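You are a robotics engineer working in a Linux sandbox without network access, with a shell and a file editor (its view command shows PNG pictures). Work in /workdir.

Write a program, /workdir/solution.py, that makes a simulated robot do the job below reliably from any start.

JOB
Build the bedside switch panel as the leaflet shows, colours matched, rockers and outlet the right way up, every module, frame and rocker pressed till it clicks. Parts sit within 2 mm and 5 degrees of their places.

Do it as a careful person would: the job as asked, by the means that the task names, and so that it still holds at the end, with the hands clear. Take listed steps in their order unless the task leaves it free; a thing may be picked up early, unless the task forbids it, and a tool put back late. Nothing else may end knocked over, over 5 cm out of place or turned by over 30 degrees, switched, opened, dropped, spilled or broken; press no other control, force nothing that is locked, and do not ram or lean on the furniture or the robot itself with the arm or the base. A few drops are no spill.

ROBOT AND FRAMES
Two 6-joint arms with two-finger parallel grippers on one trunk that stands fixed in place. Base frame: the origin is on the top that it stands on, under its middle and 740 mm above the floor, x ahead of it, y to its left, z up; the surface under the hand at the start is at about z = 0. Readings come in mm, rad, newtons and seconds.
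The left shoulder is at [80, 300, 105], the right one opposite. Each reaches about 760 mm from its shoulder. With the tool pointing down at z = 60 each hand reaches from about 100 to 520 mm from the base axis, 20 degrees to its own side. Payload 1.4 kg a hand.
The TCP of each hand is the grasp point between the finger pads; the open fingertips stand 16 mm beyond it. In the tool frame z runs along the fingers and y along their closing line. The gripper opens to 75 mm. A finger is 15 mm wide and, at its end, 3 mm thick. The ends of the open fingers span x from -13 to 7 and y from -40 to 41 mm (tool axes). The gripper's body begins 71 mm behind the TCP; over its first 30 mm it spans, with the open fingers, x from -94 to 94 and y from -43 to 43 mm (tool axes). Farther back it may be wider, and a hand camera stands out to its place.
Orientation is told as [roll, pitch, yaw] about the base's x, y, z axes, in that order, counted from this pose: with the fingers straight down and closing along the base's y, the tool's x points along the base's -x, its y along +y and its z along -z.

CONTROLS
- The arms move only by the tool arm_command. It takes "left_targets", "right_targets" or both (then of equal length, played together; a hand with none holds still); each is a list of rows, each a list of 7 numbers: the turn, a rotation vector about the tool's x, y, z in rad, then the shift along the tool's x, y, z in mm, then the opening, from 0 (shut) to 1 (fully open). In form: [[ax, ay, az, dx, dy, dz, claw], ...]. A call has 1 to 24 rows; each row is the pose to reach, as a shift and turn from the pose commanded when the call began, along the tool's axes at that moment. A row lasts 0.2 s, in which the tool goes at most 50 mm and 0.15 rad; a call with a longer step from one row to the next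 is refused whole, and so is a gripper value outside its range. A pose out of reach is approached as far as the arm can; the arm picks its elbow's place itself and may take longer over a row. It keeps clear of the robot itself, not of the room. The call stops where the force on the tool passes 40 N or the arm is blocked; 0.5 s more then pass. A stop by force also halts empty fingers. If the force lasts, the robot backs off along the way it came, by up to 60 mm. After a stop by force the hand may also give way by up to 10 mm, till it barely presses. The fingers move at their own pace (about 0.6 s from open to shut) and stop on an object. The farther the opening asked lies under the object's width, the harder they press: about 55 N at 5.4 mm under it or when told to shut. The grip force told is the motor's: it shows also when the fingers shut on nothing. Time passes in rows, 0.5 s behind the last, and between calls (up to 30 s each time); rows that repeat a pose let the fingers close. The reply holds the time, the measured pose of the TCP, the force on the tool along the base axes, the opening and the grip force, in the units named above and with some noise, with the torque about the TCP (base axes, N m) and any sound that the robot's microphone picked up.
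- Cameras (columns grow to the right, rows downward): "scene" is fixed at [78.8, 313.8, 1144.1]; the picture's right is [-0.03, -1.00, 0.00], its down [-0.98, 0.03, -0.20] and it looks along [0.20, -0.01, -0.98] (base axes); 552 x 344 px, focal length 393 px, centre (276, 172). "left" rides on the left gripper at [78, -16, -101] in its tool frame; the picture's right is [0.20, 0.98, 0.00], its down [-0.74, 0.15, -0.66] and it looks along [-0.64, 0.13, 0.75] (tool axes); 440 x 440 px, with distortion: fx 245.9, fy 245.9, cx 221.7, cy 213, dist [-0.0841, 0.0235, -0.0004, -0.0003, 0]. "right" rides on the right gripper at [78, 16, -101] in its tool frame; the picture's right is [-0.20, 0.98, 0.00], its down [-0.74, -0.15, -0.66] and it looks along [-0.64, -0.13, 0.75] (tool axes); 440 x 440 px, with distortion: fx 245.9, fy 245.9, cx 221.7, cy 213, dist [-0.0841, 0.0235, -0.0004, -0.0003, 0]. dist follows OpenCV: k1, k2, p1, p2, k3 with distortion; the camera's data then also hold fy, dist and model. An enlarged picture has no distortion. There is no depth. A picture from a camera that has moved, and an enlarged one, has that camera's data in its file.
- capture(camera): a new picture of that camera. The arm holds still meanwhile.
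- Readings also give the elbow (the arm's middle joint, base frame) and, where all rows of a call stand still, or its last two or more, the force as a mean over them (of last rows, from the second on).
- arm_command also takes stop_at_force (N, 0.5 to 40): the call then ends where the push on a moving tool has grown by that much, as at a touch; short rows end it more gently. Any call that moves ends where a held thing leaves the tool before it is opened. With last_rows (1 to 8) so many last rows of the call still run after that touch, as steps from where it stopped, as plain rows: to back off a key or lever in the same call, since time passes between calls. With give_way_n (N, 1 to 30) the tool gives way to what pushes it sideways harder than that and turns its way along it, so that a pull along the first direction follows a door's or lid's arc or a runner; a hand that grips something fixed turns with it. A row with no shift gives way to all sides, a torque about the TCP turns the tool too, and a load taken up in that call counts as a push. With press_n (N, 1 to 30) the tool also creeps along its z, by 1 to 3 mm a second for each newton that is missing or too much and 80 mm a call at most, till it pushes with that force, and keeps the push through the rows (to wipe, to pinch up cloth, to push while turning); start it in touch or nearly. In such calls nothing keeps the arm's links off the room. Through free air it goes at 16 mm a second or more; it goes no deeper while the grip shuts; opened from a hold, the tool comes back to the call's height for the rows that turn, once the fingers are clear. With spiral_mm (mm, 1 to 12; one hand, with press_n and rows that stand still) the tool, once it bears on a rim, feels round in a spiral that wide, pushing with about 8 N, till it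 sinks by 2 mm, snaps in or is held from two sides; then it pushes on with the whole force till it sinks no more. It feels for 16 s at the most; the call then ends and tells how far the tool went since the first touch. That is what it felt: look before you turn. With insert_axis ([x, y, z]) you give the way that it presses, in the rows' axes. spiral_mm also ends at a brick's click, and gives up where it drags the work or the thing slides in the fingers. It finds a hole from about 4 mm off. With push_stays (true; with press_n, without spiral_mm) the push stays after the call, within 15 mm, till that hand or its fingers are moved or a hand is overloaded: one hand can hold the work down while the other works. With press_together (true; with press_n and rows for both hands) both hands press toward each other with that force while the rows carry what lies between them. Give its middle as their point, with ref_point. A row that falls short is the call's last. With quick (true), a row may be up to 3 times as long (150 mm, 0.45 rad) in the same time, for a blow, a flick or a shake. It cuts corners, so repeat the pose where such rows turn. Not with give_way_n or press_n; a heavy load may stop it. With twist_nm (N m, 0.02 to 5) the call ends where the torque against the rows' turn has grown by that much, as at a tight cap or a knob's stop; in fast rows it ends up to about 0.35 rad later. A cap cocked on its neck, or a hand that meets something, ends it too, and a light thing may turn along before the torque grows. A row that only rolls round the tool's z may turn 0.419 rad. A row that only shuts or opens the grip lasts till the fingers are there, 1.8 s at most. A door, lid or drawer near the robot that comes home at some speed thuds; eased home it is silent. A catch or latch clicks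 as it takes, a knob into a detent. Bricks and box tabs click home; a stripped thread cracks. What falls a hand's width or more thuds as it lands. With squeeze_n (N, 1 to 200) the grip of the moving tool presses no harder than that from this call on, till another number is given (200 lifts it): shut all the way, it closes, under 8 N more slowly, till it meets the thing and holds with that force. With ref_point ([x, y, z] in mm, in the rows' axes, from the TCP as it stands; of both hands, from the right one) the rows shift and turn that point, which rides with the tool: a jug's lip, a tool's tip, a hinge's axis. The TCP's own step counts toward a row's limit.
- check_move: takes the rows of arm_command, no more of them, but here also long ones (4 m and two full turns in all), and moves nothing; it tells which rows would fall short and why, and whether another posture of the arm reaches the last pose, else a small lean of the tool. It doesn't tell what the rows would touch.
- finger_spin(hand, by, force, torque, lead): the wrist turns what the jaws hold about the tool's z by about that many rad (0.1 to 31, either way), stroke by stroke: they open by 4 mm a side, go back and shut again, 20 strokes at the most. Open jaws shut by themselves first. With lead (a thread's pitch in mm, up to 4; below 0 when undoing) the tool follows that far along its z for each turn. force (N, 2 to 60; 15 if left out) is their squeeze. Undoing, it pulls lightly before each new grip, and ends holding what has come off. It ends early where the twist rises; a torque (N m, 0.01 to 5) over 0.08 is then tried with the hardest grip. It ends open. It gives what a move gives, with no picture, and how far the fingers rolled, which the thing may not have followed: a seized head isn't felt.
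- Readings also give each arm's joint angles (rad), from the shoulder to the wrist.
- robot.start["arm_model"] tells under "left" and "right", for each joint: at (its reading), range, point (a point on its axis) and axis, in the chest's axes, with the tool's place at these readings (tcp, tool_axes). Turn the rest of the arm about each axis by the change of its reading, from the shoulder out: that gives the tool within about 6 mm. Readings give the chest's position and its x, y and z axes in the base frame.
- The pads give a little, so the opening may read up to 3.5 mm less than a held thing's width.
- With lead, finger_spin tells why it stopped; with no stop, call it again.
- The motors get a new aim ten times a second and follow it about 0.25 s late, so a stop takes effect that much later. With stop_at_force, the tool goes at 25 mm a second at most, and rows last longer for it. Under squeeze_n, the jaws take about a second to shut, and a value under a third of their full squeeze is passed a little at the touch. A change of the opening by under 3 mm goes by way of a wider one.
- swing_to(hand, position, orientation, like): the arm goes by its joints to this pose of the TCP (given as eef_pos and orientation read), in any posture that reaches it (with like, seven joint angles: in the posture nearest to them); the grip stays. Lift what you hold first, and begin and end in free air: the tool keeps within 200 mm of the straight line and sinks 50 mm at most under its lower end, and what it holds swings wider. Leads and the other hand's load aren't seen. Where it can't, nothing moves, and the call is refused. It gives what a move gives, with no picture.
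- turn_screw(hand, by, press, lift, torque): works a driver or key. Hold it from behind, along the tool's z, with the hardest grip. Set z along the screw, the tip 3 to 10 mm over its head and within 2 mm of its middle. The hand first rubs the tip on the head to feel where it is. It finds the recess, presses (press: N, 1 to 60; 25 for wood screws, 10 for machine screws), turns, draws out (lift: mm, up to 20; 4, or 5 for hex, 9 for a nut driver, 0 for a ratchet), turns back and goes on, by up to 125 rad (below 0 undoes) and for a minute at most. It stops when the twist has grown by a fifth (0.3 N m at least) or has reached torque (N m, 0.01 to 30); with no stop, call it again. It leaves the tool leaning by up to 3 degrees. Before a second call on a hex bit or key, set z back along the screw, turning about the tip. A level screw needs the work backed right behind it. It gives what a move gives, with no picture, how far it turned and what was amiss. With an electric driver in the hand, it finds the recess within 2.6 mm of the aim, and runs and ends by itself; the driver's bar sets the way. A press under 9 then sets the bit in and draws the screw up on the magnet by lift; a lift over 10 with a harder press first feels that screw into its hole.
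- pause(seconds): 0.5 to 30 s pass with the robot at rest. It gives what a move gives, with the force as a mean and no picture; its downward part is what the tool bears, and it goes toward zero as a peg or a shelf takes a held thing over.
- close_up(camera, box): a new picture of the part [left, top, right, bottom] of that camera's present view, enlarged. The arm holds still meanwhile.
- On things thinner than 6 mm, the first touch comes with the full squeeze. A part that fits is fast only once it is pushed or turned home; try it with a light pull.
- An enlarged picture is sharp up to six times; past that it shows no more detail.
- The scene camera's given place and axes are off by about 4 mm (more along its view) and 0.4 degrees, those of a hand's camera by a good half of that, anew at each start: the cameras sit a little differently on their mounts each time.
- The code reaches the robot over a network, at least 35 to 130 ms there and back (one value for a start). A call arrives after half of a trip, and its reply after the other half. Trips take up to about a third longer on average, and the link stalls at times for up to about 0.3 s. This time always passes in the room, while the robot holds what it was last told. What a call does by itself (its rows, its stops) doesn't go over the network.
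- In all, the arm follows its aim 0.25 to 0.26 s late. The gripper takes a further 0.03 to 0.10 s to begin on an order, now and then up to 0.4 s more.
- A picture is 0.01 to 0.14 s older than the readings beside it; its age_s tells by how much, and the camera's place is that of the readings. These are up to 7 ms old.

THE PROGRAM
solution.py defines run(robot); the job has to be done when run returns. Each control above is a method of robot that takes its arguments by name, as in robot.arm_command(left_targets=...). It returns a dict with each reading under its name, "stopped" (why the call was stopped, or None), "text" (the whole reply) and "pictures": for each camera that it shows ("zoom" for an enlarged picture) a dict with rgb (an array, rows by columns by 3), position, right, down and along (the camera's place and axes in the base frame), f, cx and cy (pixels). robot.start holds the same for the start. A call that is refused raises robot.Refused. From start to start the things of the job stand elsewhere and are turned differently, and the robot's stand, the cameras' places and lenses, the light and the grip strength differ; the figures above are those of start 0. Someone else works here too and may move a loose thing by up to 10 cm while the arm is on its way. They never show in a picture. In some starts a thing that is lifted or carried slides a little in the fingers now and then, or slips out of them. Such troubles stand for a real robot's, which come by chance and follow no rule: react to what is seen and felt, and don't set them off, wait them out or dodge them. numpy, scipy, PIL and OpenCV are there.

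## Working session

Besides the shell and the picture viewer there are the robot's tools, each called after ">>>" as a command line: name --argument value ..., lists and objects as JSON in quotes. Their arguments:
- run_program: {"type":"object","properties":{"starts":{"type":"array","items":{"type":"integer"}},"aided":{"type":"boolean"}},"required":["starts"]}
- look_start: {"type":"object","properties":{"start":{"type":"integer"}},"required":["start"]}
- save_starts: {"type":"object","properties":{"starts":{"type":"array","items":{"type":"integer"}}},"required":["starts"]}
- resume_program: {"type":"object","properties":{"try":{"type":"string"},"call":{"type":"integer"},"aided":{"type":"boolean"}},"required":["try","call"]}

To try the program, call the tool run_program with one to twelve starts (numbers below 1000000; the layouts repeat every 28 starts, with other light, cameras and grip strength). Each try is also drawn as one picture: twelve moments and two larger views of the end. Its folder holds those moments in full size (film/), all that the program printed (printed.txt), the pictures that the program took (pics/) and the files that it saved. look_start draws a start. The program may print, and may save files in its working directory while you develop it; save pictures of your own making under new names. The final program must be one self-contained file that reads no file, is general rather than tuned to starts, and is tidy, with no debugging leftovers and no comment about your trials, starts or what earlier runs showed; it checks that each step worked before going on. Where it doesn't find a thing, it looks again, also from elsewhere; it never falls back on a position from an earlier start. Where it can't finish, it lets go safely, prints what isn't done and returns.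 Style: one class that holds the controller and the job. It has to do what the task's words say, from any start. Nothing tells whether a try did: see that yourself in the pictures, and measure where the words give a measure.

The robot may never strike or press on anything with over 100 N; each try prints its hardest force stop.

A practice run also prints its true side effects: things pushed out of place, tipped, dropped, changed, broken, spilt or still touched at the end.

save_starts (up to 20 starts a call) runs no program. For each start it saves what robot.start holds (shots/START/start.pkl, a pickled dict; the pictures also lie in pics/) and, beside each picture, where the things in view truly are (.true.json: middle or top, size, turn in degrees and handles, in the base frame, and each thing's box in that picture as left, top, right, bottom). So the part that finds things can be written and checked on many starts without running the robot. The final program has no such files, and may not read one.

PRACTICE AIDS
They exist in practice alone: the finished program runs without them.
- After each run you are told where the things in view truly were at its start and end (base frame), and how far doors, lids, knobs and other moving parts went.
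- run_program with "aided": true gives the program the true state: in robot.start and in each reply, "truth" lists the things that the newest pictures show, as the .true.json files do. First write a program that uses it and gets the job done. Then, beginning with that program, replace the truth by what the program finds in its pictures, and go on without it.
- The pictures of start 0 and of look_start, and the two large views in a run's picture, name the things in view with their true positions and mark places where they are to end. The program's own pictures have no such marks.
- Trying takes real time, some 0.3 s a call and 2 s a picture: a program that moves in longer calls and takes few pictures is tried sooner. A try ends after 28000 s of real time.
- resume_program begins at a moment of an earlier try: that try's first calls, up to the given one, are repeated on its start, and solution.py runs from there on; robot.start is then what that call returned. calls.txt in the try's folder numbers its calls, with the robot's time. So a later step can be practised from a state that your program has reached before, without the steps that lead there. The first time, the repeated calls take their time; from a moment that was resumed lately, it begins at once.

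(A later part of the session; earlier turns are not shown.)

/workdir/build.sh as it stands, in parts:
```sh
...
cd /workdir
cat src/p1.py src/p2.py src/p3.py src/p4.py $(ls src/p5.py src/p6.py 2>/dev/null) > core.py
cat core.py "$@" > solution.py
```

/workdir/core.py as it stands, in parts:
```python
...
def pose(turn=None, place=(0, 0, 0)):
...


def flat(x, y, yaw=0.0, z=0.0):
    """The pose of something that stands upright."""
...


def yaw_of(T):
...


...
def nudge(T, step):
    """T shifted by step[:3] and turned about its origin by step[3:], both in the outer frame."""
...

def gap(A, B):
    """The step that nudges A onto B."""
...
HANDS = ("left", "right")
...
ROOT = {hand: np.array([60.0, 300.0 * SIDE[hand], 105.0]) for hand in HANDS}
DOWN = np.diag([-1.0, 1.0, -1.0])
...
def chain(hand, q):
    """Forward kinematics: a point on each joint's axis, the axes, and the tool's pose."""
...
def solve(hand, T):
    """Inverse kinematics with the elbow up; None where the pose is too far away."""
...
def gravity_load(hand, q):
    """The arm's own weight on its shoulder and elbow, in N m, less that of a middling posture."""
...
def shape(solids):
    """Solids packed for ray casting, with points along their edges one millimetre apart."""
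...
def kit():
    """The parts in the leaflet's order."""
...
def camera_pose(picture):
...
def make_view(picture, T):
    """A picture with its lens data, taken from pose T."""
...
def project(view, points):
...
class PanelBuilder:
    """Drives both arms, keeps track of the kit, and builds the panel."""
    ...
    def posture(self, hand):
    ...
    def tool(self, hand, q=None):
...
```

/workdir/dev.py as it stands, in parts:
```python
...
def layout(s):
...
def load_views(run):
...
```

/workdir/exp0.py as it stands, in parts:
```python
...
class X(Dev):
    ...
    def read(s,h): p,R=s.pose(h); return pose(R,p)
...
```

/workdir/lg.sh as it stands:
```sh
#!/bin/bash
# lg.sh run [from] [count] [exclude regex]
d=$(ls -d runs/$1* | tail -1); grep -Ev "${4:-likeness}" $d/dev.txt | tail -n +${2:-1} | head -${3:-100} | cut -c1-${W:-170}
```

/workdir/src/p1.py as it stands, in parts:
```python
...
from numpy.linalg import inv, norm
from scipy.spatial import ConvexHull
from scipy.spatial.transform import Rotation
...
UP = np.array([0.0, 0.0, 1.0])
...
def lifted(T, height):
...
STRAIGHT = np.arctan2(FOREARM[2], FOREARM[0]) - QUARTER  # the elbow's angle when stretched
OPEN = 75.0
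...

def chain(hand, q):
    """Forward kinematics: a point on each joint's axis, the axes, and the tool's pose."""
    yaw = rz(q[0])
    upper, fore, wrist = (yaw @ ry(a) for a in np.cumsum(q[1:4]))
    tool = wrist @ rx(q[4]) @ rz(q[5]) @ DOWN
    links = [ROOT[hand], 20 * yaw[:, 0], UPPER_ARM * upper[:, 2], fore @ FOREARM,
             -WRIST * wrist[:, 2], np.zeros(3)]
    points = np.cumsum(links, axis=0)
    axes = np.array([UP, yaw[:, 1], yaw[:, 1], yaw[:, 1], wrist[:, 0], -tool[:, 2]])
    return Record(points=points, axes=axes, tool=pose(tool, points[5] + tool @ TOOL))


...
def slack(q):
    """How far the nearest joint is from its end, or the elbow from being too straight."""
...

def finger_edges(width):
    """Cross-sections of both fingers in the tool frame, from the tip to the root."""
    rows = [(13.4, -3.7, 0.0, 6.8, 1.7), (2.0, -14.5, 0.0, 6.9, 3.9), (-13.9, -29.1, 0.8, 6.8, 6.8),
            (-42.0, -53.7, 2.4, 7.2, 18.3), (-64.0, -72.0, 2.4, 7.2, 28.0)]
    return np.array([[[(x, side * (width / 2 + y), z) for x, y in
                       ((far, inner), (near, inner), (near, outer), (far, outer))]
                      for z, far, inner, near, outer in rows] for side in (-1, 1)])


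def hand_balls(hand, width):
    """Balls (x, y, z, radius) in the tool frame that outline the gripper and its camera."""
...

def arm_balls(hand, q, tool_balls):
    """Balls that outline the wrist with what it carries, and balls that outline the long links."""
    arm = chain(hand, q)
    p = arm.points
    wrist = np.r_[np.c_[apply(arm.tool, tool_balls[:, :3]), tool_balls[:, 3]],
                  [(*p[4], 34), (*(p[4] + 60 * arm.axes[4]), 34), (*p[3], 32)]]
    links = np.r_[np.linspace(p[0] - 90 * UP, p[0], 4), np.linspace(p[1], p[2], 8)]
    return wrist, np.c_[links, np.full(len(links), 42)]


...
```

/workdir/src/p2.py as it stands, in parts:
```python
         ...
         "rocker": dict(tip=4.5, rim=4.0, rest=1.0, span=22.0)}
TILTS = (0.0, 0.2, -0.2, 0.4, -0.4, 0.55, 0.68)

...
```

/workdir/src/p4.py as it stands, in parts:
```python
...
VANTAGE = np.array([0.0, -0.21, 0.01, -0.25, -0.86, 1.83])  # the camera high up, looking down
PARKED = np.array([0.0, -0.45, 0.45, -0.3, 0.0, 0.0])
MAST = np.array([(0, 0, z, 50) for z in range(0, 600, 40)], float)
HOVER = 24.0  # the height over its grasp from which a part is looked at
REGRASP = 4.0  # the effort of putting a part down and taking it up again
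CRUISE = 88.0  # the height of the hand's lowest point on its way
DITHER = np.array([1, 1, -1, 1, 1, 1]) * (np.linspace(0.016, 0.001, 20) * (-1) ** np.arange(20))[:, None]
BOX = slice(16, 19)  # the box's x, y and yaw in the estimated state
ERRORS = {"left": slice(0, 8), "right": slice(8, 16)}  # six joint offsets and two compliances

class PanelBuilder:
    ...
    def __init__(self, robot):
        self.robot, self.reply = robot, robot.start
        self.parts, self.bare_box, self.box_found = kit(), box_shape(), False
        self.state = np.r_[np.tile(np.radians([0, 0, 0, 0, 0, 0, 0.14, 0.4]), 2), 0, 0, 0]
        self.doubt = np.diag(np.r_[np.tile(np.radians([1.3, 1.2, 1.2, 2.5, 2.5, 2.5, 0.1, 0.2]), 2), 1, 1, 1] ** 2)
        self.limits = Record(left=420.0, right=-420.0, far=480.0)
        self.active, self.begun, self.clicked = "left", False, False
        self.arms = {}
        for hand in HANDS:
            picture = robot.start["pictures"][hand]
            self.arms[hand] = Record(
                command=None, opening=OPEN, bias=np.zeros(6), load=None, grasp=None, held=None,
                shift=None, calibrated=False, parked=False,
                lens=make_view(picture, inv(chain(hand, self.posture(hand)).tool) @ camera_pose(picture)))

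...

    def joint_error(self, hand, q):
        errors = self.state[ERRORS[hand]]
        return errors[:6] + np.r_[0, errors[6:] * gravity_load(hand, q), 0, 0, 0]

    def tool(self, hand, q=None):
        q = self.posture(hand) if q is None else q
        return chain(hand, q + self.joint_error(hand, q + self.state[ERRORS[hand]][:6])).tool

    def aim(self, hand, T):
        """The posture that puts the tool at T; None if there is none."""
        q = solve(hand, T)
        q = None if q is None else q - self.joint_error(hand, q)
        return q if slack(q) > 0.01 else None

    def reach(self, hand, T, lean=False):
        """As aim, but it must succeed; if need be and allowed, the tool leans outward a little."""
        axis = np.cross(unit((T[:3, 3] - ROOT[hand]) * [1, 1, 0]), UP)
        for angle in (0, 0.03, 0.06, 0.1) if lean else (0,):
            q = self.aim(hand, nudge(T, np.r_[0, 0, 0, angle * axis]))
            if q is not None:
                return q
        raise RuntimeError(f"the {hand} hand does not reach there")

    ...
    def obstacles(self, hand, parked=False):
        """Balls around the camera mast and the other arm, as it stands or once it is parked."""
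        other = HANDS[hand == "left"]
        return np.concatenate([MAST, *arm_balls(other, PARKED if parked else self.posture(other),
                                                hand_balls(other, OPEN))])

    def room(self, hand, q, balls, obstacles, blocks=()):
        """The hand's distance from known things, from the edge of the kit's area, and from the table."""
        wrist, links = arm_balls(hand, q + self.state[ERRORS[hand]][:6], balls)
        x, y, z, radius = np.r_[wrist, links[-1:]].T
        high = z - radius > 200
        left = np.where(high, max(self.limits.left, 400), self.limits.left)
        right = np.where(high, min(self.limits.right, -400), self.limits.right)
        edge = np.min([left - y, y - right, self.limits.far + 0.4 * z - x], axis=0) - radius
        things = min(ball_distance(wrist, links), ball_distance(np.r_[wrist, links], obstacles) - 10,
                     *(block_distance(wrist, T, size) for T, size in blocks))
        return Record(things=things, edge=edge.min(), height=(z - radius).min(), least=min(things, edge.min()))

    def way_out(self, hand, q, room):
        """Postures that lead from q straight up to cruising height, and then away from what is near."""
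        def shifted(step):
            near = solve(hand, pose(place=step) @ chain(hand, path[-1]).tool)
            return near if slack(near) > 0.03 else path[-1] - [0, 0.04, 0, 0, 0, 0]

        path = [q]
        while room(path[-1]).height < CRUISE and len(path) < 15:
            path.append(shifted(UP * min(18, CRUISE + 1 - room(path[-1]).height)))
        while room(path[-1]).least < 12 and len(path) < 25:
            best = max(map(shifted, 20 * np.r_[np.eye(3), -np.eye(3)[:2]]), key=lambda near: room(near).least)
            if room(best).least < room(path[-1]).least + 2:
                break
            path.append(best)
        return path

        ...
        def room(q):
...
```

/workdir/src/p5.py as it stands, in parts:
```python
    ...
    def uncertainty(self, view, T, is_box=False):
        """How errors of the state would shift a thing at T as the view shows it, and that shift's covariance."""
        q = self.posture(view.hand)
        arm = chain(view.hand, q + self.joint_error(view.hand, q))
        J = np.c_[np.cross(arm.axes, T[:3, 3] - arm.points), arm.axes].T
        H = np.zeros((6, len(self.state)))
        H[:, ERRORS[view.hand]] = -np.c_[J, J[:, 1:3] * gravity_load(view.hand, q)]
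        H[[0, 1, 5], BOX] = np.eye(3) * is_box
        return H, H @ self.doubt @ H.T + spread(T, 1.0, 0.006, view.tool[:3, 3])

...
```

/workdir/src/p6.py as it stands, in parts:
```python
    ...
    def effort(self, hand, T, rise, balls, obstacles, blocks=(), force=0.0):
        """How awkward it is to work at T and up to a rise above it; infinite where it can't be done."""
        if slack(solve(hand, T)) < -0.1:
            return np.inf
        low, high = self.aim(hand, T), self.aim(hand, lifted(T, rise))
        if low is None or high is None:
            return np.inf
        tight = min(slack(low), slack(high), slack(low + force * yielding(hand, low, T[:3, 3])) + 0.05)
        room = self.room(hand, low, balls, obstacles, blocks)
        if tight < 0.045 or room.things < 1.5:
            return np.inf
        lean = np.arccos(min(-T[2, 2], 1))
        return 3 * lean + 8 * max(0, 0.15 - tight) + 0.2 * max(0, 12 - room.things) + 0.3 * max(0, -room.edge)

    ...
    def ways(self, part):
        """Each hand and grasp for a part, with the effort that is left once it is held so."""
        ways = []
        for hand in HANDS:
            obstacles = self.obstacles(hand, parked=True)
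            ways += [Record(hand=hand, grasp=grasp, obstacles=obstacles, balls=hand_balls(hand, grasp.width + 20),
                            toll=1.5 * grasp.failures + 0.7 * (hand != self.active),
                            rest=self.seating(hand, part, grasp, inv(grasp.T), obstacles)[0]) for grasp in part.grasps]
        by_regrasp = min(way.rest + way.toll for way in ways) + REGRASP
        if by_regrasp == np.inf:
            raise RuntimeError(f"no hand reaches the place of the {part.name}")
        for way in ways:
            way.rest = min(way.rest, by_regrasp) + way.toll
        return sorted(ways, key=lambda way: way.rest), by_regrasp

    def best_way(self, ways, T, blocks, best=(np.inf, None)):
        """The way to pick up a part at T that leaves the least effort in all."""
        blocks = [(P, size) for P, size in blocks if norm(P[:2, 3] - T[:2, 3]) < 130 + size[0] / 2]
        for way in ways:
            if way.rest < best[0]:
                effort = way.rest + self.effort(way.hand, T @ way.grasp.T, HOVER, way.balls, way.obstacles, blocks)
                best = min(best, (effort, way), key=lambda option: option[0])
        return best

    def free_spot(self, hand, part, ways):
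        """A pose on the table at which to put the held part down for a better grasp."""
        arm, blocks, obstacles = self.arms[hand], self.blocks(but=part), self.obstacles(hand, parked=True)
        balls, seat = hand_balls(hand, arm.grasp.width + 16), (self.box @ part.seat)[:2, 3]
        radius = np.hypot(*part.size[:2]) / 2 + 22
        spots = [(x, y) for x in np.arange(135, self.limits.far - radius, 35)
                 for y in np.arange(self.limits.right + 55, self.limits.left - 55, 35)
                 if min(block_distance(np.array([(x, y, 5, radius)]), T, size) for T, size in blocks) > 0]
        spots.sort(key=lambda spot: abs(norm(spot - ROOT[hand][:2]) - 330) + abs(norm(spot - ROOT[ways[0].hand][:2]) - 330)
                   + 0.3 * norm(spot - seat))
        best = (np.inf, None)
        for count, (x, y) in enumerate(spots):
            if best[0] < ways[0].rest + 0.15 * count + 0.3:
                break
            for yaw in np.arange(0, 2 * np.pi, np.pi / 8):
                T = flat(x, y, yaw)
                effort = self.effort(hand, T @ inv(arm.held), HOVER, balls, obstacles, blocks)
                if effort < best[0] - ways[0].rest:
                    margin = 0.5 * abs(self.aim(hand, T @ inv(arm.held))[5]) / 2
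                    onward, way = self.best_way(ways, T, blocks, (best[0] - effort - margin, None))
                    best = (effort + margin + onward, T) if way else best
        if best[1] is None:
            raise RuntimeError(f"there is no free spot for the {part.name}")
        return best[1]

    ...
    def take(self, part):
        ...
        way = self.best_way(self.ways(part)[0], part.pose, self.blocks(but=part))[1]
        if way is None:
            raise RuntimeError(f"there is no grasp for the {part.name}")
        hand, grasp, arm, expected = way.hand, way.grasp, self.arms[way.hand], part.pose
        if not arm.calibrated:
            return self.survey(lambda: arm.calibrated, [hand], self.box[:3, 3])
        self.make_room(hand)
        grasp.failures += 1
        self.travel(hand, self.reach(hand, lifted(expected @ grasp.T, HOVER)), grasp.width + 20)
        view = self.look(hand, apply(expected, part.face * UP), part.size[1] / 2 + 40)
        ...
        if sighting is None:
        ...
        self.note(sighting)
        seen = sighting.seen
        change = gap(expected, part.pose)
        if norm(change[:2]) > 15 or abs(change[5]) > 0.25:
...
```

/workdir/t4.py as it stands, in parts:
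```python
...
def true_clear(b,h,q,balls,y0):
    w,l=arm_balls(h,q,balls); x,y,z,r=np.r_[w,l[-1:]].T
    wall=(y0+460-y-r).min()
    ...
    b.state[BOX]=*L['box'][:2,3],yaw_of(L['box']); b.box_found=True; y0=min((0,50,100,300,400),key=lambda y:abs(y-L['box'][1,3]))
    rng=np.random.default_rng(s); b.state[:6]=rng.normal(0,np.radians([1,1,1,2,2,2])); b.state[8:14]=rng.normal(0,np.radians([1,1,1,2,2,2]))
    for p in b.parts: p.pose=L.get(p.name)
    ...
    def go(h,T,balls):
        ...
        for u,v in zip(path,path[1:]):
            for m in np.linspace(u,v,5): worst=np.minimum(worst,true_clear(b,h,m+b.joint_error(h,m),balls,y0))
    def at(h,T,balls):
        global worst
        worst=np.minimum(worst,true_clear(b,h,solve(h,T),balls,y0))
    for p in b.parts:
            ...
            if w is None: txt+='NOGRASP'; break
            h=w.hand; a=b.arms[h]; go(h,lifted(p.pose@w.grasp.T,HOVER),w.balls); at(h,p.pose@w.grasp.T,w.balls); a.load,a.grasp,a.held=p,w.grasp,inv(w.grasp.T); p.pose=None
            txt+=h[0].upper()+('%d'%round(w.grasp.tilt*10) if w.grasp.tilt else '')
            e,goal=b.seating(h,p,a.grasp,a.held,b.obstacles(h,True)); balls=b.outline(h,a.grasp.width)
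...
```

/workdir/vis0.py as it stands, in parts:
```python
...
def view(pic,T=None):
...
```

View /workdir/runs/019_start28/film.png

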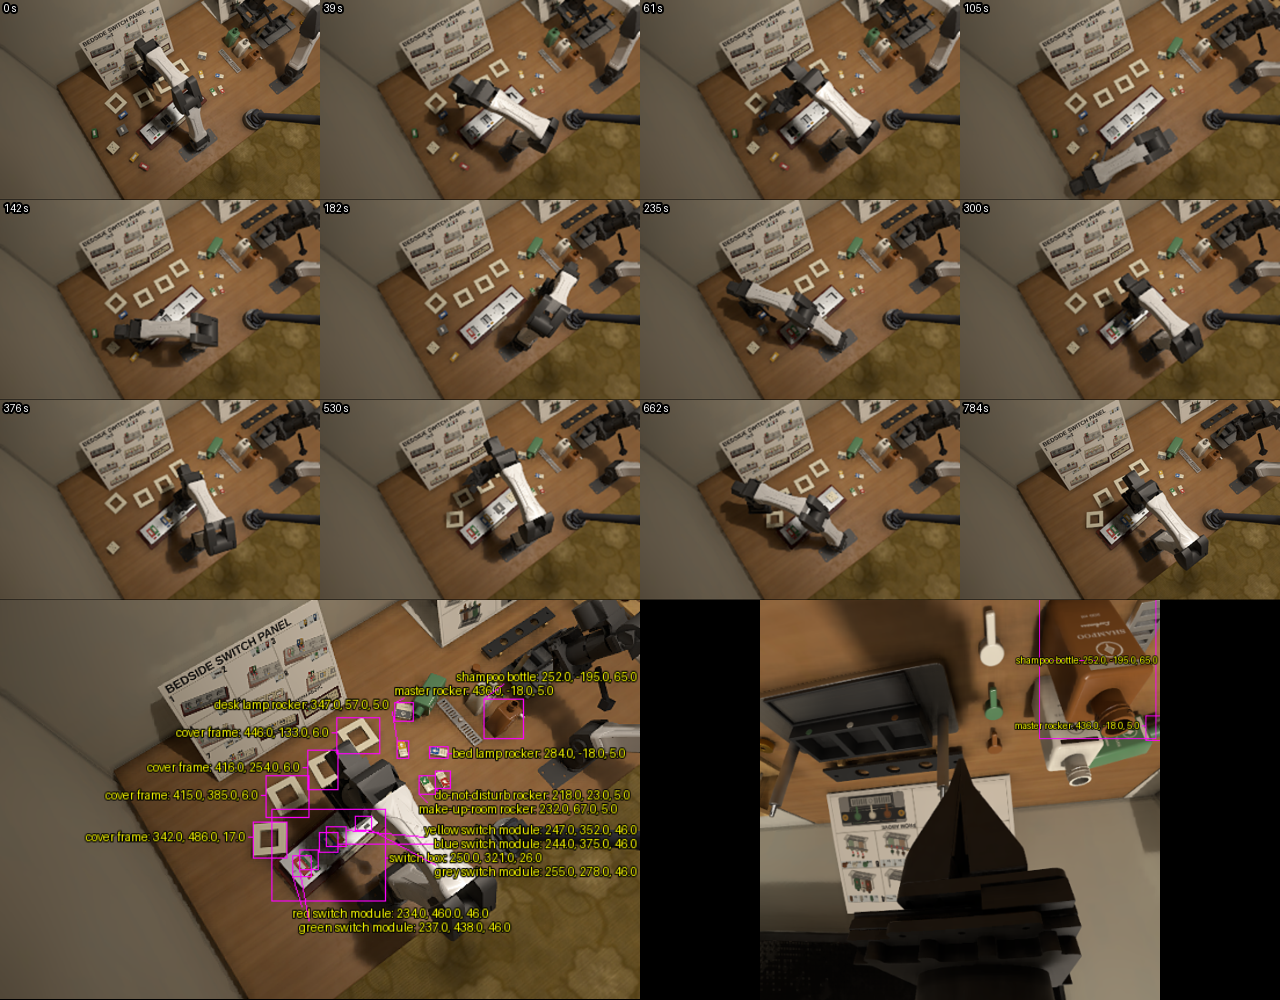

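```bash
cd /workdir && export OMP_NUM_THREADS=1; cat > cal.py <<'EOF'
"""fit arm error models to logged fits with truth"""
from dev import *
from scipy.optimize import least_squares
def observations(run):
    V=load_views(run); K=kit(); obs=[]
    for d in V:
        for f in d['fits']:
            if f['score']<0.5: continue
            T=f['T']
            if f['n']>9000: 
                if len(f['pixels'])<400 or 'box' not in d['truth']: continue
                t=d['truth']['box']; m=360; name='box'
            elif d['load'] or f['n']==264: continue
            else:
                c=[(n,t) for n,t in d['truth'].items() if n!='box']+[('frame 1',t) for t in d['frames']]
                c=[(n,t) for n,t in c if len(next(p for p in K if p.name==n).shape.points)==f['n'] and t['foot_top_z'][0]<1]
                if not c: continue
                name,t=min(c,key=lambda c:norm(T[:2,3]-c[1]['centre'][:2])); m=90 if 'frame' in name else 180
                if norm(T[:2,3]-t['centre'][:2])>40: continue
            y=np.radians(t['yaw']+m*np.round((np.degrees(yaw_of(T))-t['yaw'])/m))
            if abs(y-yaw_of(T))>.15: continue
            obs.append(Record(no=d['no'],hand=d['hand'],q=d['q'],X=inv(f['tool'])@T,true=flat(*t['centre'][:2],y),name=name,R=f['tool'][:3,:3],cov=f['covariance'],far=norm(f['eye'][:3,3]-T[:3,3])))
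    return obs
def model(p,o):
    q=o.q+p[:6]+np.r_[0,p[6:8]*gravity_load(o.hand,o.q+p[:6]),0,0,0]
    T=chain(o.hand,q).tool@nudge(np.eye(4),p[14:20])@o.X
    B=pose(place=ROOT[o.hand]); return B@nudge(np.eye(4),p[8:14])@inv(B)@T
if __name__=='__main__':
  for run in sys.argv[1:]:
    obs=observations(run)
    for hand in HANDS:
        O=[o for o in obs if o.hand==hand]
        if len(O)<8: continue
        Ws=[np.linalg.cholesky(inv(o.cov+np.diag([1,1,1,.008,.008,.01])**2)).T for o in O]
        for label,ex in (('joints',[1e-4]*12),('base',[15,15,5,.01,.01,1e-4]+[1e-4]*6),('base+tool',[15,15,5,.01,.01,1e-4]+[2,2,2,.005,.005,.005])):
            sd=np.r_[np.radians([1.3,1.2,1.2,2.5,2.5,2.5,.1,.2]),ex]; p0=np.r_[np.radians([0,0,0,0,0,0,.14,.4]),np.zeros(12)]
            r=least_squares(lambda z:np.r_[np.concatenate([W@gap(o.true,model(p0+z*sd,o)) for o,W in zip(O,Ws)]),z],np.zeros(20),loss='soft_l1')
            p=p0+r.x*sd; E=np.array([gap(o.true,model(p,o)) for o in O]); near=np.array([o.far<250 for o in O])
            print(run,hand,len(O),label,'cost %.0f'%r.cost,np.degrees(p[:8]).round(1),'base',p[8:11].round(1),np.degrees(p[11:13]).round(2),'tool',p[14:17].round(1),'| rms near',E[near,:3].std(0).round(1) if near.any() else '','far',E[~near,:3].std(0).round(1))
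EOF
python3 cal.py 019 018; python3 - <<'EOF'
import pickle,numpy as np
st=pickle.load(open('/workdir/shots/0/start.pkl','rb')); print(st['arm_model']['left'])
EOF
```

```text
019 left 56 joints cost 688 [ 0.4  1.1 -0.3  2.3 -0.2  1.5 -0.1  0.5] base [ 0.  0. -0.] [-0. -0.] tool [ 0. -0.  0.] | rms near [3.4 5.  0.9] far [2.9 7.9 2.2]
019 left 56 base cost 62 [ 0.4 -0.1 -0.5  4.8 -0.6  1.9  0.1  0.1] base [15.6  0.5 -8.1] [ 0.16 -0.43] tool [ 0. -0.  0.] | rms near [0.7 0.6 0.6] far [0.5 1.  1.3]
019 left 56 base+tool cost 54 [ 0.3 -0.1 -0.9  5.  -0.5  1.9  0.1  0.2] base [14.9  0.3 -9.2] [ 0.1 -0.3] tool [ 0.6 -0.3  0.1] | rms near [0.4 0.6 0.6] far [0.4 0.9 1.3]
{'at': [0.00698, 0.44872, 0.0, 1.34949, 1.36293, 1.568, 0.00663], 'range': [[-2.58309, 3.01942], [-1.53589, 2.05949], [0.0, 0.0], [0.03491, 3.05433], [-1.53589, 1.53589], [0.03491, 3.10669], [-2.05949, 2.05949]], 'point': [[60.0, 300.0, -40.9], [80.0, 299.8, 0.0], [80.0, 299.8, 0.0], [194.5, 299.0, 237.9], [446.7, 297.3, 241.1], [484.8, 297.0, 166.3], [444.6, 297.2, 131.8]], 'axis': [[0.0, 0.0, -1.0], [0.007, 1.0, 0.0], [0.0, 0.0, 0.0], [0.007, 1.0, 0.0], [0.007, 1.0, 0.0], [0.9998, -0.007, -0.0195], [0.0196, 0.0026, 0.9998]], 'slides': [False, False, False, False, False, False, False], 'tcp': [398.1, 296.9, 1.7], 'tool_axes': [[-0.9998, 0.0004, 0.0196], [0.0004, 1.0, -0.0026], [-0.0196, -0.0026, -0.9998]]}
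```

```bash
cd /workdir && W=150 ./lg.sh 019 1 2000 "likeness|None|look v|fit v|recognise|settled" | awk '/take outlet/{f=1} f' | head -64
```

```text
 143   385 take outlet
 143   385   way left turn 0 tilt 0.2 effort 1.8
 145   393   travelled left [ 1.03  0.49 -0.17 -0.54  0.15  0.73] [269. 640.  70.]
 146   393   note outlet 1.14 (262 644 0 105deg) err -20.7 -2.3 0.6deg foot 0 tilt 0
 148   401   stroke to h 0.0 F 0.8: at [-0.1  0.1  0.5] [-0.1  0.1  0.2] force [0.3, 0.5, 0.6] w 64.8
 149   402   grip 0 -> 43.9
 149   402 insert left (129 0 28)
 151   411   travelled left [-0.56 -0.21  0.47 -0.44 -0.15 -0.93] [247. 197. 111.]
 152   411   held off [0.4 1.3 0.6] [-0.9  0.4  0.1]
 152   411   box (233 323 0 -83deg) err -17.4 2.4 0.9deg foot 0 tilt 0 errs [ 0.8 -0.6  1.6  3.  -0.4  2.1  0.2  0.4]
 152   411   line_up left (129 0 28) (232 323 -1)
 155   422     held off [0.5 1.4 0.2] [-0.8  0.5  0.1]
 158   434     held off [0.4 1.6 0. ] [-0.7  0.5  0.1]
 160   439     held off [0.6 1.4 0.6] [-0.8  0.5  0. ]
 161   443   stroke to h 18.0 F 3.0: at [-0.2  0.1 16. ] [-0.   0.1  0. ] force [-0.5, -0.8, 0.6] w 43.9
 162   447   ! arm_command {'heard': 'snap'}
 162   447   stroke to h 0.0 F 24.0: at [-1.7 -0.3 -3.3] [-0.   0.3 -0.1] force [-4.3, -0.2, 19.2] w 43.9
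 163   449   stroke to h 0.0 F 1.0: at [-0.1 -0.4 -1.4] [ 0.1 -0.1 -0. ] force [-0.6, -0.6, -0.9] w 43.9
 164   450   grip 52 -> 52.0
 165   452   stroke to h 18.0 F 0.0: at [ 0.6 -0.7 16.5] [ 0.2  0.2 -0.1] force [0.5, 0.1, -0.4] w 52.0
 165   452 take frame 1
 165   452   way left turn 1 tilt 0.0 effort 0.0
 167   460   travelled left [ 0.61  0.69 -0.38 -0.39  0.01  1.14] [428. 511.  44.]
 168   460   note frame 1 1.26 (453 519 0 13deg) err -20.8 0.2 1.1deg foot 0 tilt 0
 170   468   stroke to h 0.0 F 0.8: at [0.4 0.5 1.5] [ 0.3 -0.4 -0. ] force [0.1, -0.6, 0.3] w 38.8
 171   470   grip 0 -> 17.5
 171   470 insert left (-129 0 52)
 172   474   ! arm_command {'stopped': 'stopped in row 15 (left hand): the held thing left the tool; the commanded pose is now the measured one', 'sto
 172   474   raised RuntimeError('the left arm stopped: stopped in row 15 (left hand): the held thing left the tool; the commanded pose is now the mea
 172   474 lose frame 1 [220.94 471.87 128.99]
 172   474 survey .
 172   474   resync left
 175   482   travelled left [-0.2  -0.21  0.01 -0.25  0.86 -1.83] [339. 403. 332.]
 176   482   box (234 323 0 -83deg) err -16.0 2.0 0.8deg foot 0 tilt 0 errs [ 0.9 -0.6  1.6  3.  -0.4  2.   0.2  0.4]
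 177   482   note frame 1 1.26 (328 489 0 57deg) err -14.1 2.7 -2.4deg foot 0 tilt 11
 177   482 take frame 1
 177   482   way left turn 0 tilt 0.0 effort 0.0
 179   491   travelled left [ 0.56  0.46 -0.01 -0.52  0.01  0.38] [357. 472.  48.]
 180   491   lose frame 1 [327.91 488.68   0.  ]
 180   491 survey .
 182   499   travelled left [-0.4  -0.21  0.01 -0.25  0.86 -1.83] [353. 348. 331.]
 183   499   box (235 323 0 -83deg) err -15.3 1.6 0.7deg foot 0 tilt 0 errs [ 0.9 -0.6  1.6  3.  -0.4  1.9  0.2  0.4]
 185   503   travelled left [-0.8  -0.21  0.01 -0.25  0.86 -1.83] [349. 228. 333.]
 186   503   box (235 322 0 -83deg) err -14.9 1.1 0.7deg foot 0 tilt 0 errs [ 0.9 -0.6  1.6  3.  -0.4  1.9  0.2  0.4]
 188   507   travelled left [-0.   -0.21  0.01 -0.25  0.86 -1.83] [314. 456. 332.]
 189   507   box (235 322 0 -83deg) err -14.5 1.2 0.8deg foot 0 tilt 0 errs [ 0.9 -0.6  1.6  3.  -0.4  1.9  0.2  0.4]
 190   511   travelled left [-1.   -0.21  0.01 -0.25  0.86 -1.83] [328. 172. 332.]
 191   511   box (236 322 0 -83deg) err -14.4 0.6 0.7deg foot 0 tilt 0 errs [ 0.9 -0.6  1.6  3.  -0.4  1.9  0.2  0.4]
 194   516   travelled left [-0.2  -0.21  0.01 -0.25  0.86 -1.83] [340. 405. 331.]
 195   516   box (236 322 0 -83deg) err -14.5 0.9 0.8deg foot 0 tilt 0 errs [ 0.9 -0.6  1.6  3.  -0.4  1.9  0.2  0.4]
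 196   516   note frame 1 1.27 (327 490 0 57deg) err -15.5 3.7 -2.3deg foot 0 tilt 11
 196   516 take frame 1
 196   516   way left turn 0 tilt 0.0 effort 0.0
 198   525   travelled left [ 0.57  0.45 -0.01 -0.52  0.01  0.38] [356. 473.  50.]
 199   525   lose frame 1 [326.54 489.72   0.  ]
 199   525 survey .
 201   532   travelled left [-0.4  -0.21  0.01 -0.25  0.86 -1.83] [355. 348. 333.]
 202   532   box (236 322 0 -83deg) err -14.4 0.7 0.7deg foot 0 tilt 0 errs [ 0.9 -0.6  1.6  3.  -0.4  1.9  0.2  0.4]
 204   536   travelled left [-0.8  -0.21  0.01 -0.25  0.86 -1.83] [349. 229. 332.]
 205   536   box (236 322 0 -83deg) err -14.4 0.6 0.7deg foot 0 tilt 0 errs [ 0.9 -0.6  1.6  3.  -0.4  1.9  0.2  0.4]
 207   540   travelled left [-0.   -0.21  0.01 -0.25  0.86 -1.83] [313. 457. 330.]
 208   540   box (236 322 0 -83deg) err -14.4 0.9 0.8deg foot 0 tilt 0 errs [ 0.9 -0.6  1.6  3.  -0.4  1.9  0.2  0.4]
 209   544   travelled left [-0.6  -0.21  0.01 -0.25  0.86 -1.83] [356. 289. 332.]
 210   544   box (236 322 0 -83deg) err -14.5 0.8 0.7deg foot 0 tilt 0 errs [ 0.9 -0.6  1.6  3.  -0.4  1.9  0.2  0.4]
```

```bash
cd /workdir && export OMP_NUM_THREADS=1; cat > a.py <<'EOF'
from cal import *
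st=pickle.load(open('shots/0/start.pkl','rb')); b=PanelBuilder(Record(start=st)); q0=b.posture('left')
for e,base in (([0.4,-0.1,-0.5,4.8,-0.6,1.9,.1,.1],[15.6,.5,-8.1]),):
    p=np.r_[np.radians(e),np.zeros(12)]
    for q in (q0,solve('left',pose(DOWN,(300,300,60))),solve('left',pose(DOWN,(400,300,30)))):
        o=Record(q=q,hand='left',X=np.eye(4)); print(gap(chain('left',q).tool,model(p,o))[:3],base)
EOF
python3 a.py; ls runs/*27/ runs/014*/ | head -60; grep -n "def \|pkl" exp0.py | head -40
```

```text
[-17.86  -0.84   6.06] [15.6, 0.5, -8.1]
[-17.12  -1.64   6.93] [15.6, 0.5, -8.1]
[-17.37  -0.95   5.65] [15.6, 0.5, -8.1]
runs/004_start27/:
calls.txt
film.png
printed.txt
solution.py

runs/005_start27/:
calls.txt
film.png
log.pkl
printed.txt
solution.py

runs/006_start27/:
calls.txt
film.png
printed.txt
solution.py

runs/007_start27/:
calls.txt
film.png
log.pkl
printed.txt
solution.py

runs/008_start27/:
calls.txt
film.png
o01.png
o02.png
o03.png
o04.png
o05.png
printed.txt
solution.py

runs/009_start27/:
calls.txt
film.png
log.pkl
o01.png
o02.png
o03.png
o04.png
o05.png
o06.png
o07.png
o08.png
o09.png
o10.png
o11.png
o12.png
printed.txt
solution.py

runs/010_start27/:
calls.txt
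film.png
log.pkl
3:def boxs(L=173.2,Wd=44.1,hh=20.25,depth=27,base=20,top=52,nw=19.7,bw=42.3,off=11.4,py=-31.5,pw=15.75,ph=8.75,ly=-52,lw=101,lh=11.8,bv=1.5,sv=.3,bl=378.5,bwid=119):
13:def module(c,big): return [prism(rect(0,0,41 if big else 18,39.4),0,24,'black'),prism(rect(0,0,45 if big else 22,45),24,32,c,.6),prism(rect(0,0,10.2,24.3),32,36,'white',.6)]
14:def outlet(): return [prism(rect(0,0,41,39.4),0,24,'black'),prism(rect(0,0,45,45),24,37,'cream',.6)]+[prism(rect(x,y,2,7,a),37,37,'black') for x,y,a in((6.35,11,0),(-6.35,11,0),(0,-2,0),(7,-13,.525),(-7,-13,-.525))]
15:def rocker(c,big):
18:def frame(o=84,i=46,bv=1):
22:def fing(w):
30:    def __init__(s,robot):
35:    def read(s,h): p,R=s.pose(h); return pose(R,p)
36:    def true(s,h):
38:    def toread(s,h,T):
40:    def aim(s,h,T):
42:    def goto(s,h,T,n=2,joint=False,**kw):
48:    def say(s,h,tag):
51:    def zoom(s,h,P,half):
57:    def show(s,v,rs): s.n+=1; cv2.imwrite('o%02d.png'%s.n,overlay(v,rs,1.5))
58:    def resync(s,h):
60:def things(robot):
64:def at(x,y,yaw): return pose(rz(np.radians(yaw)),[x,y,0])
65:def grip(z,yaw=0,tilt=0,x=0,y=0): return pose(rz(yaw)@ry(tilt)@R0,[x,y,z])
66:def up(T,z): return pose(None,[0,0,z])@T
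67:def pick(d,h,P,m,G,claw=.9,mid=25):
72:def over(d,h,B,S,m,held,z,scene,dx=(0,0),zf=None):
79:def moved(solids,T):
81:def back(d,h,z):
87:def check(d,h,B,S,m,scene,tag):
90:def down(d,h,T,n,dz=6):
94:def axes(h,q):
103:def qof(h,T): return ik(h,T[:3,3],T[:3,:3])-OFF[h]
104:def play(d,h,Q,**kw):
109:def settle(d,h,T,n=2,**kw):
117:def push(d,h,T,F,P,steps,hold=3,**kw):
122:def measure(d,h,B,A,m,held,S):
128:def job(d,h,B,scene,sol,P,G,S,entry,claw,relclaw,mid,pressw,top):
```

```bash
cd /workdir && export OMP_NUM_THREADS=1
python3 - <<'EOF'
s=open('src/p1.py').read()
s=s.replace('''def chain(hand, q):
    """Forward kinematics: a point on each joint's axis, the axes, and the tool's pose."""''','''def chain(hand, q, shift=0.0):
    """Forward kinematics: a point on each joint's axis, the axes, and the tool's pose."""''')
s=s.replace("links = [ROOT[hand], 20","links = [ROOT[hand] + shift, 20")
s=s.replace('''def arm_balls(hand, q, tool_balls):
    """Balls that outline the wrist with what it carries, and balls that outline the long links."""
    arm = chain(hand, q)
''','''def arm_balls(arm, tool_balls):
    """Balls that outline the wrist with what it carries, and balls that outline the long links."""
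''')
s=s.replace('''def finger_edges(width):''','''def sensitivity(hand, q, point):
    """How six joint offsets, two compliances and a shift of the whole arm move what it holds at a point."""
    arm = chain(hand, q)
    J = np.c_[np.cross(arm.axes, point - arm.points), arm.axes].T
    return np.c_[J, J[:, 1:3] * gravity_load(hand, q), np.eye(6, 3)]


def arm_doubt(hand):
    """The covariance of these errors. Amid the work they leave the TCP within millimetres of its reading."""
    T = pose(DOWN, (400, ROOT[hand][1], 110))
    K = np.diag(np.r_[np.radians([1.5, 1.3, 1.3, 3.0, 3.0, 3.0, 0.1, 0.2]), 3, 3, 3])
    K[8:, :8] = -sensitivity(hand, solve(hand, T), T[:3, 3])[:3, :8] @ K[:8, :8]
    return K @ K.T


def finger_edges(width):''')
s=s.replace("from scipy.spatial import ConvexHull","from scipy.linalg import block_diag\nfrom scipy.spatial import ConvexHull")
open('src/p1.py','w').write(s)

s=open('src/p2.py').read()
s=s.replace("TILTS = (0.0, 0.2, -0.2, 0.4, -0.4, 0.55, 0.68)","TILTS = (0.0, 0.2, -0.2, 0.4, -0.4, 0.55, -0.55, 0.7, 0.85)")
open('src/p2.py','w').write(s)

s=open('src/p4.py').read()
s=s.replace("PARKED = np.array([0.0, -0.45, 0.45, -0.3, 0.0, 0.0])","PARKED = np.array([0.0, -0.45, 0.12, -0.15, 0.0, 0.0])")
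s=s.replace("""CRUISE = 88.0  # the height of the hand's lowest point on its way
""","""CRUISE = 88.0  # the height of the hand's lowest point on its way over the kit
HIGH = 190.0  # the same for anywhere else
""")
s=s.replace("""BOX = slice(16, 19)  # the box's x, y and yaw in the estimated state
ERRORS = {"left": slice(0, 8), "right": slice(8, 16)}  # six joint offsets and two compliances""",
"""ERRORS = {"left": slice(0, 11), "right": slice(11, 22)}  # each arm's errors in the estimated state
BOX = slice(22, 25)  # the box's x, y and yaw in it""")
s=s.replace("""        self.state = np.r_[np.tile(np.radians([0, 0, 0, 0, 0, 0, 0.14, 0.4]), 2), 0, 0, 0]
        self.doubt = np.diag(np.r_[np.tile(np.radians([1.3, 1.2, 1.2, 2.5, 2.5, 2.5, 0.1, 0.2]), 2), 1, 1, 1] ** 2)
        self.limits = Record(left=420.0, right=-420.0, far=480.0)
""","""        self.state = np.r_[np.tile(np.radians([0, 0, 0, 0, 0, 0, 0.12, 0.3, 0, 0, 0]), 2), 0, 0, 0]
        self.doubt = block_diag(*map(arm_doubt, HANDS), np.eye(3))
        self.limits = Record(left=-1000.0, right=1000.0, far=480.0)
""")
a=s.index("    def joint_error"); b=s.index("    def reach(")
s=s[:a]+'''    def joint_error(self, hand, q):
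        errors = self.state[ERRORS[hand]]
        return errors[:6] + np.r_[0, errors[6:8] * gravity_load(hand, q), 0, 0, 0]

    def true_arm(self, hand, q):
        return chain(hand, q + self.joint_error(hand, q), self.state[ERRORS[hand]][8:])

    def tool(self, hand, q=None):
        return self.true_arm(hand, self.posture(hand) if q is None else q).tool

    def aim(self, hand, T):
        """The posture that puts the tool at T; None if there is none."""
        errors = self.state[ERRORS[hand]]
        q = solve(hand, pose(place=-errors[8:]) @ T)
        if q is None or q[2] < STRAIGHT + 0.2:
            return None
        q = q - self.joint_error(hand, q - errors[:6])
        return q if slack(q) > 0.01 else None

'''+s[b:]
s=s.replace("""        return np.concatenate([MAST, *arm_balls(other, PARKED if parked else self.posture(other),
                                                hand_balls(other, OPEN))])""","""        arm = self.true_arm(other, PARKED if parked else self.posture(other))
        return np.concatenate([MAST, *arm_balls(arm, hand_balls(other, OPEN))])""")
s=s.replace("arm_balls(hand, q + self.state[ERRORS[hand]][:6], balls)","arm_balls(self.true_arm(hand, q), balls)")
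s=s.replace("high = z - radius > 200","high = z - radius > HIGH - 10")
s=s.replace("""        path = [q]
        while room(path[-1]).height < CRUISE and len(path) < 15:
            path.append(shifted(UP * min(18, CRUISE + 1 - room(path[-1]).height)))
""","""        path = [q]
        height = CRUISE if self.limits.right < self.tool(hand, q)[1, 3] < self.limits.left else HIGH
        while room(path[-1]).height < height and len(path) < 15:
            path.append(shifted(UP * min(18, height + 1 - room(path[-1]).height)))
""")
s=s.replace("""            if room(best).least < room(path[-1]).least + 2:""","""            if room(best).least < room(path[-1]).least + 2:""")
open('src/p4.py','w').write(s)

s=open('src/p5.py').read()
s=s.replace("""        q = self.posture(view.hand)
        arm = chain(view.hand, q + self.joint_error(view.hand, q))
        J = np.c_[np.cross(arm.axes, T[:3, 3] - arm.points), arm.axes].T
        H = np.zeros((6, len(self.state)))
        H[:, ERRORS[view.hand]] = -np.c_[J, J[:, 1:3] * gravity_load(view.hand, q)]
""","""        errors = self.state[ERRORS[view.hand]]
        H = np.zeros((6, len(self.state)))
        H[:, ERRORS[view.hand]] = -sensitivity(view.hand, self.posture(view.hand) + errors[:6], T[:3, 3] - errors[8:])
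""")
open('src/p5.py','w').write(s)

s=open('src/p6.py').read()
s=s.replace("""        if slack(solve(hand, T)) < -0.1:
            return np.inf
        low, high = self.aim(hand, T), self.aim(hand, lifted(T, rise))
        if low is None or high is None:
            return np.inf
""","""        low = self.aim(hand, T)
        high = None if low is None else self.aim(hand, lifted(T, rise))
        if high is None:
            return np.inf
""")
s=s.replace("if tight < 0.045 or room.things < 1.5:","if tight < 0.045 or room.things < 1.5 or room.camera < 6:")
s=s.replace("""        for way in ways:
            if way.rest < best[0]:
                effort = way.rest + self.effort(way.hand, T @ way.grasp.T, HOVER, way.balls, way.obstacles, blocks)
                best = min(best, (effort, way), key=lambda option: option[0])
        return best""","""        for skew in skews:
            for way in ways:
                least = way.rest + 10 * abs(skew)
                if least < best[0]:
                    grip = T @ flat(0, 0, skew) @ way.grasp.T
                    effort = least + self.effort(way.hand, grip, HOVER, way.balls, way.obstacles, blocks)
                    if effort < best[0]:
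                        best = effort, Record(**vars(way), skew=skew)
        return best""")
s=s.replace("def best_way(self, ways, T, blocks, best=(np.inf, None)):","def best_way(self, ways, T, blocks, best=(np.inf, None), skews=(0, 0.2, -0.2, 0.4, -0.4)):")
s=s.replace("(best[0] - effort - margin, None))","(best[0] - effort - margin, None), [0])")
s=s.replace("lifted(expected @ grasp.T, HOVER)","lifted(expected @ flat(0, 0, way.skew) @ grasp.T, HOVER)")
s=s.replace("        seen = sighting.seen\n","        seen = sighting.seen @ flat(0, 0, way.skew)\n")
s=s.replace("grasp.width + 20)\n        view = self.look","min(grasp.width + 20 + 25 * abs(way.skew), OPEN))\n        view = self.look")
open('src/p6.py','w').write(s)
s=open('src/p4.py').read()
s=s.replace("""        return Record(things=things, edge=edge.min(), height=(z - radius).min(), least=min(things, edge.min()))""",
"""        return Record(things=things, edge=edge.min(), least=min(things, edge.min()), height=(z - radius).min(),
                      camera=(z - radius)[radius > 2].min())""")
open('src/p4.py','w').write(s)

s=open('t4.py').read()
s=s.replace("w,l=arm_balls(h,q,balls)","w,l=arm_balls(b.true_arm(h,q),balls)").replace("m+b.joint_error(h,m)","m").replace("true_clear(b,h,solve(h,T),balls,y0)","true_clear(b,h,b.aim(h,T),balls,y0)")
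s=s.replace("rng=np.random.default_rng(s); b.state[:6]=rng.normal(0,np.radians([1,1,1,2,2,2])); b.state[8:14]=rng.normal(0,np.radians([1,1,1,2,2,2]))","rng=np.random.default_rng(s+int(os.environ.get('SEED',0))); b.state[:22]+=.8*rng.multivariate_normal(np.zeros(22),b.doubt[:22,:22])")
s=s.replace("go(h,lifted(p.pose@w.grasp.T,HOVER),w.balls); at(h,p.pose@w.grasp.T,w.balls)","G=p.pose@flat(0,0,w.skew)@w.grasp.T; go(h,lifted(G,HOVER),w.balls); at(h,G,w.balls)")
s=s.replace("if w.grasp.tilt else '')","if w.grasp.tilt else '')+('s%d'%round(w.skew*10) if w.skew else '')")
open('t4.py','w').write(s)
EOF
./build.sh tail.py; (python3 t4.py 3 5 7 22 4 > /tmp/o1 &  python3 t4.py 20 26 13 19 0 > /tmp/o2; wait); cat /tmp/o1 /tmp/o2
```

```text
3 400 grm:L7>L oum:L6>L rer:L>L grr:L>L blr:R>L grr:L>L | clear [43. 14. 50.] 13s
5 300 grm:L8s2>L yem:L-2s4 rer:L>L blr:L-4 grr:L2 | clear [22. 21. 73.] 10s
7 300 grm:L8>L blm:L4 yem:L2 grm:L2 oum:Ls-2 rer:L-4 blr:R>L grr:L6 | clear [13. 22. 86.] 15s
22 0 grm:L7>L yem:L-6s4 ERR there is no clear way for the left arm oum:L2>R rer:R4 grr:R-2>L blr:R-4>L yer:R>L | clear [-49.  10.  74.] 18s
4 300 grm:L-2>L blm:L4 blr:R>L grr:L7>L | clear [51. 29. 67.] 12s
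20 100 grm:L-2 blm:L6(30) oum:L2 rer:R>L blr:L-2 yer:R2s-2 grr:R6 | clear [ 89. -29.  50.] 11s
26 100 grm:L6s2(17) yem:L>L oum:Ls-4 rer:R>L grr:Ls4 yer:L2 grr:R-2>R | clear [ 20. -20.  90.] 14s
13 100 grm:L-2 blm:Ls2 yem:L-4 ERR there is no clear way for the left arm oum:L-4 rer:R>L grr:L4 yer:R4 grr:R7>L | clear [24.  5. 59.] 17s
19 0 blm:L7>L yem:L4 grm:L2 oum:L>R rer:R-4>L blr:R>L yer:R>L grr:R6(10) | clear [23. 36. 95.] 11s
0 300 grm:L7>L oum:L2 rer:L2 blr:L-4>L grr:R-4>L | clear [21. 20. 95.] 12s
```

```bash
cd /workdir && export OMP_NUM_THREADS=1; cat > a.py <<'EOF'
from dev import *
ims=[]
for s in (20,26,13,22):
    st=pickle.load(open(f'shots/{s}/start.pkl','rb')); p=st['pictures']['scene']; L=layout(s); y0=min((0,50,100,300,400),key=lambda y:abs(y-L['box'][1,3]))
    v=make_view(p,camera_pose(p)); im=cv2.resize(v.rgb[...,::-1].astype(np.uint8),None,fx=1.7,fy=1.7,interpolation=cv2.INTER_CUBIC)
    q=np.array([(535,y0-205,0),(535,y0+235,0),(535+.44*295,y0+235,295),(535+.44*295,y0-205,295)],float)
    cv2.polylines(im,[np.rint(project(v,q)*1.7).astype(np.int32)],True,(0,255,0),1); ims.append(im)
    print(s,{k:(T[:2,3].round().tolist(),round(np.degrees(yaw_of(T)))) for k,T in L.items() if 'rocker' not in k})
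cv2.imwrite('v/o.png',np.vstack([np.hstack(ims[:2]),np.hstack(ims[2:])]))
EOF
python3 a.py
```

```text
20 {'box': ([270.0, 93.0], -93), 'red module': ([240.0, 329.0], -115), 'green module': ([291.0, 389.0], -78), 'blue module': ([575.0, 361.0], 0), 'grey module': ([354.0, 348.0], -94), 'outlet': ([430.0, 411.0], -119), 'frame 1': ([437.0, 282.0], -90), 'frame 2': ([436.0, 180.0], -90), 'frame 3': ([430.0, 61.0], -101), 'frame 4': ([412.0, -63.0], -92)}
26 {'box': ([275.0, 103.0], -92), 'red module': ([245.0, 337.0], -72), 'green module': ([557.0, 350.0], 166), 'blue module': ([450.0, 377.0], -114), 'yellow module': ([202.0, 448.0], -123), 'grey module': ([277.0, 400.0], -105), 'outlet': ([303.0, 482.0], -81), 'frame 1': ([472.0, 289.0], -162), 'frame 2': ([411.0, 160.0], -6), 'frame 3': ([437.0, 39.0], -87), 'frame 4': ([434.0, -77.0], -76)}
13 {'box': ([285.0, 119.0], -92), 'red module': ([235.0, 358.0], 33), 'green module': ([441.0, 461.0], -73), 'blue module': ([455.0, 363.0], 62), 'yellow module': ([66.0, 477.0], 128), 'grey module': ([355.0, 402.0], -83), 'outlet': ([285.0, 473.0], 81), 'frame 1': ([425.0, 279.0], -98), 'frame 2': ([437.0, 168.0], -90), 'frame 3': ([440.0, 53.0], 116), 'frame 4': ([437.0, -62.0], -90)}
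22 {'box': ([290.0, 10.0], -90), 'red module': ([139.0, 186.0], -176), 'green module': ([574.0, 297.0], 115), 'blue module': ([353.0, 253.0], -94), 'yellow module': ([145.0, 326.0], -55), 'grey module': ([397.0, 164.0], -94), 'outlet': ([468.0, 386.0], 152), 'frame 1': ([481.0, 198.0], -93), 'frame 2': ([458.0, 64.0], 113), 'frame 3': ([423.0, -59.0], -93), 'frame 4': ([457.0, -168.0], -96)}
```

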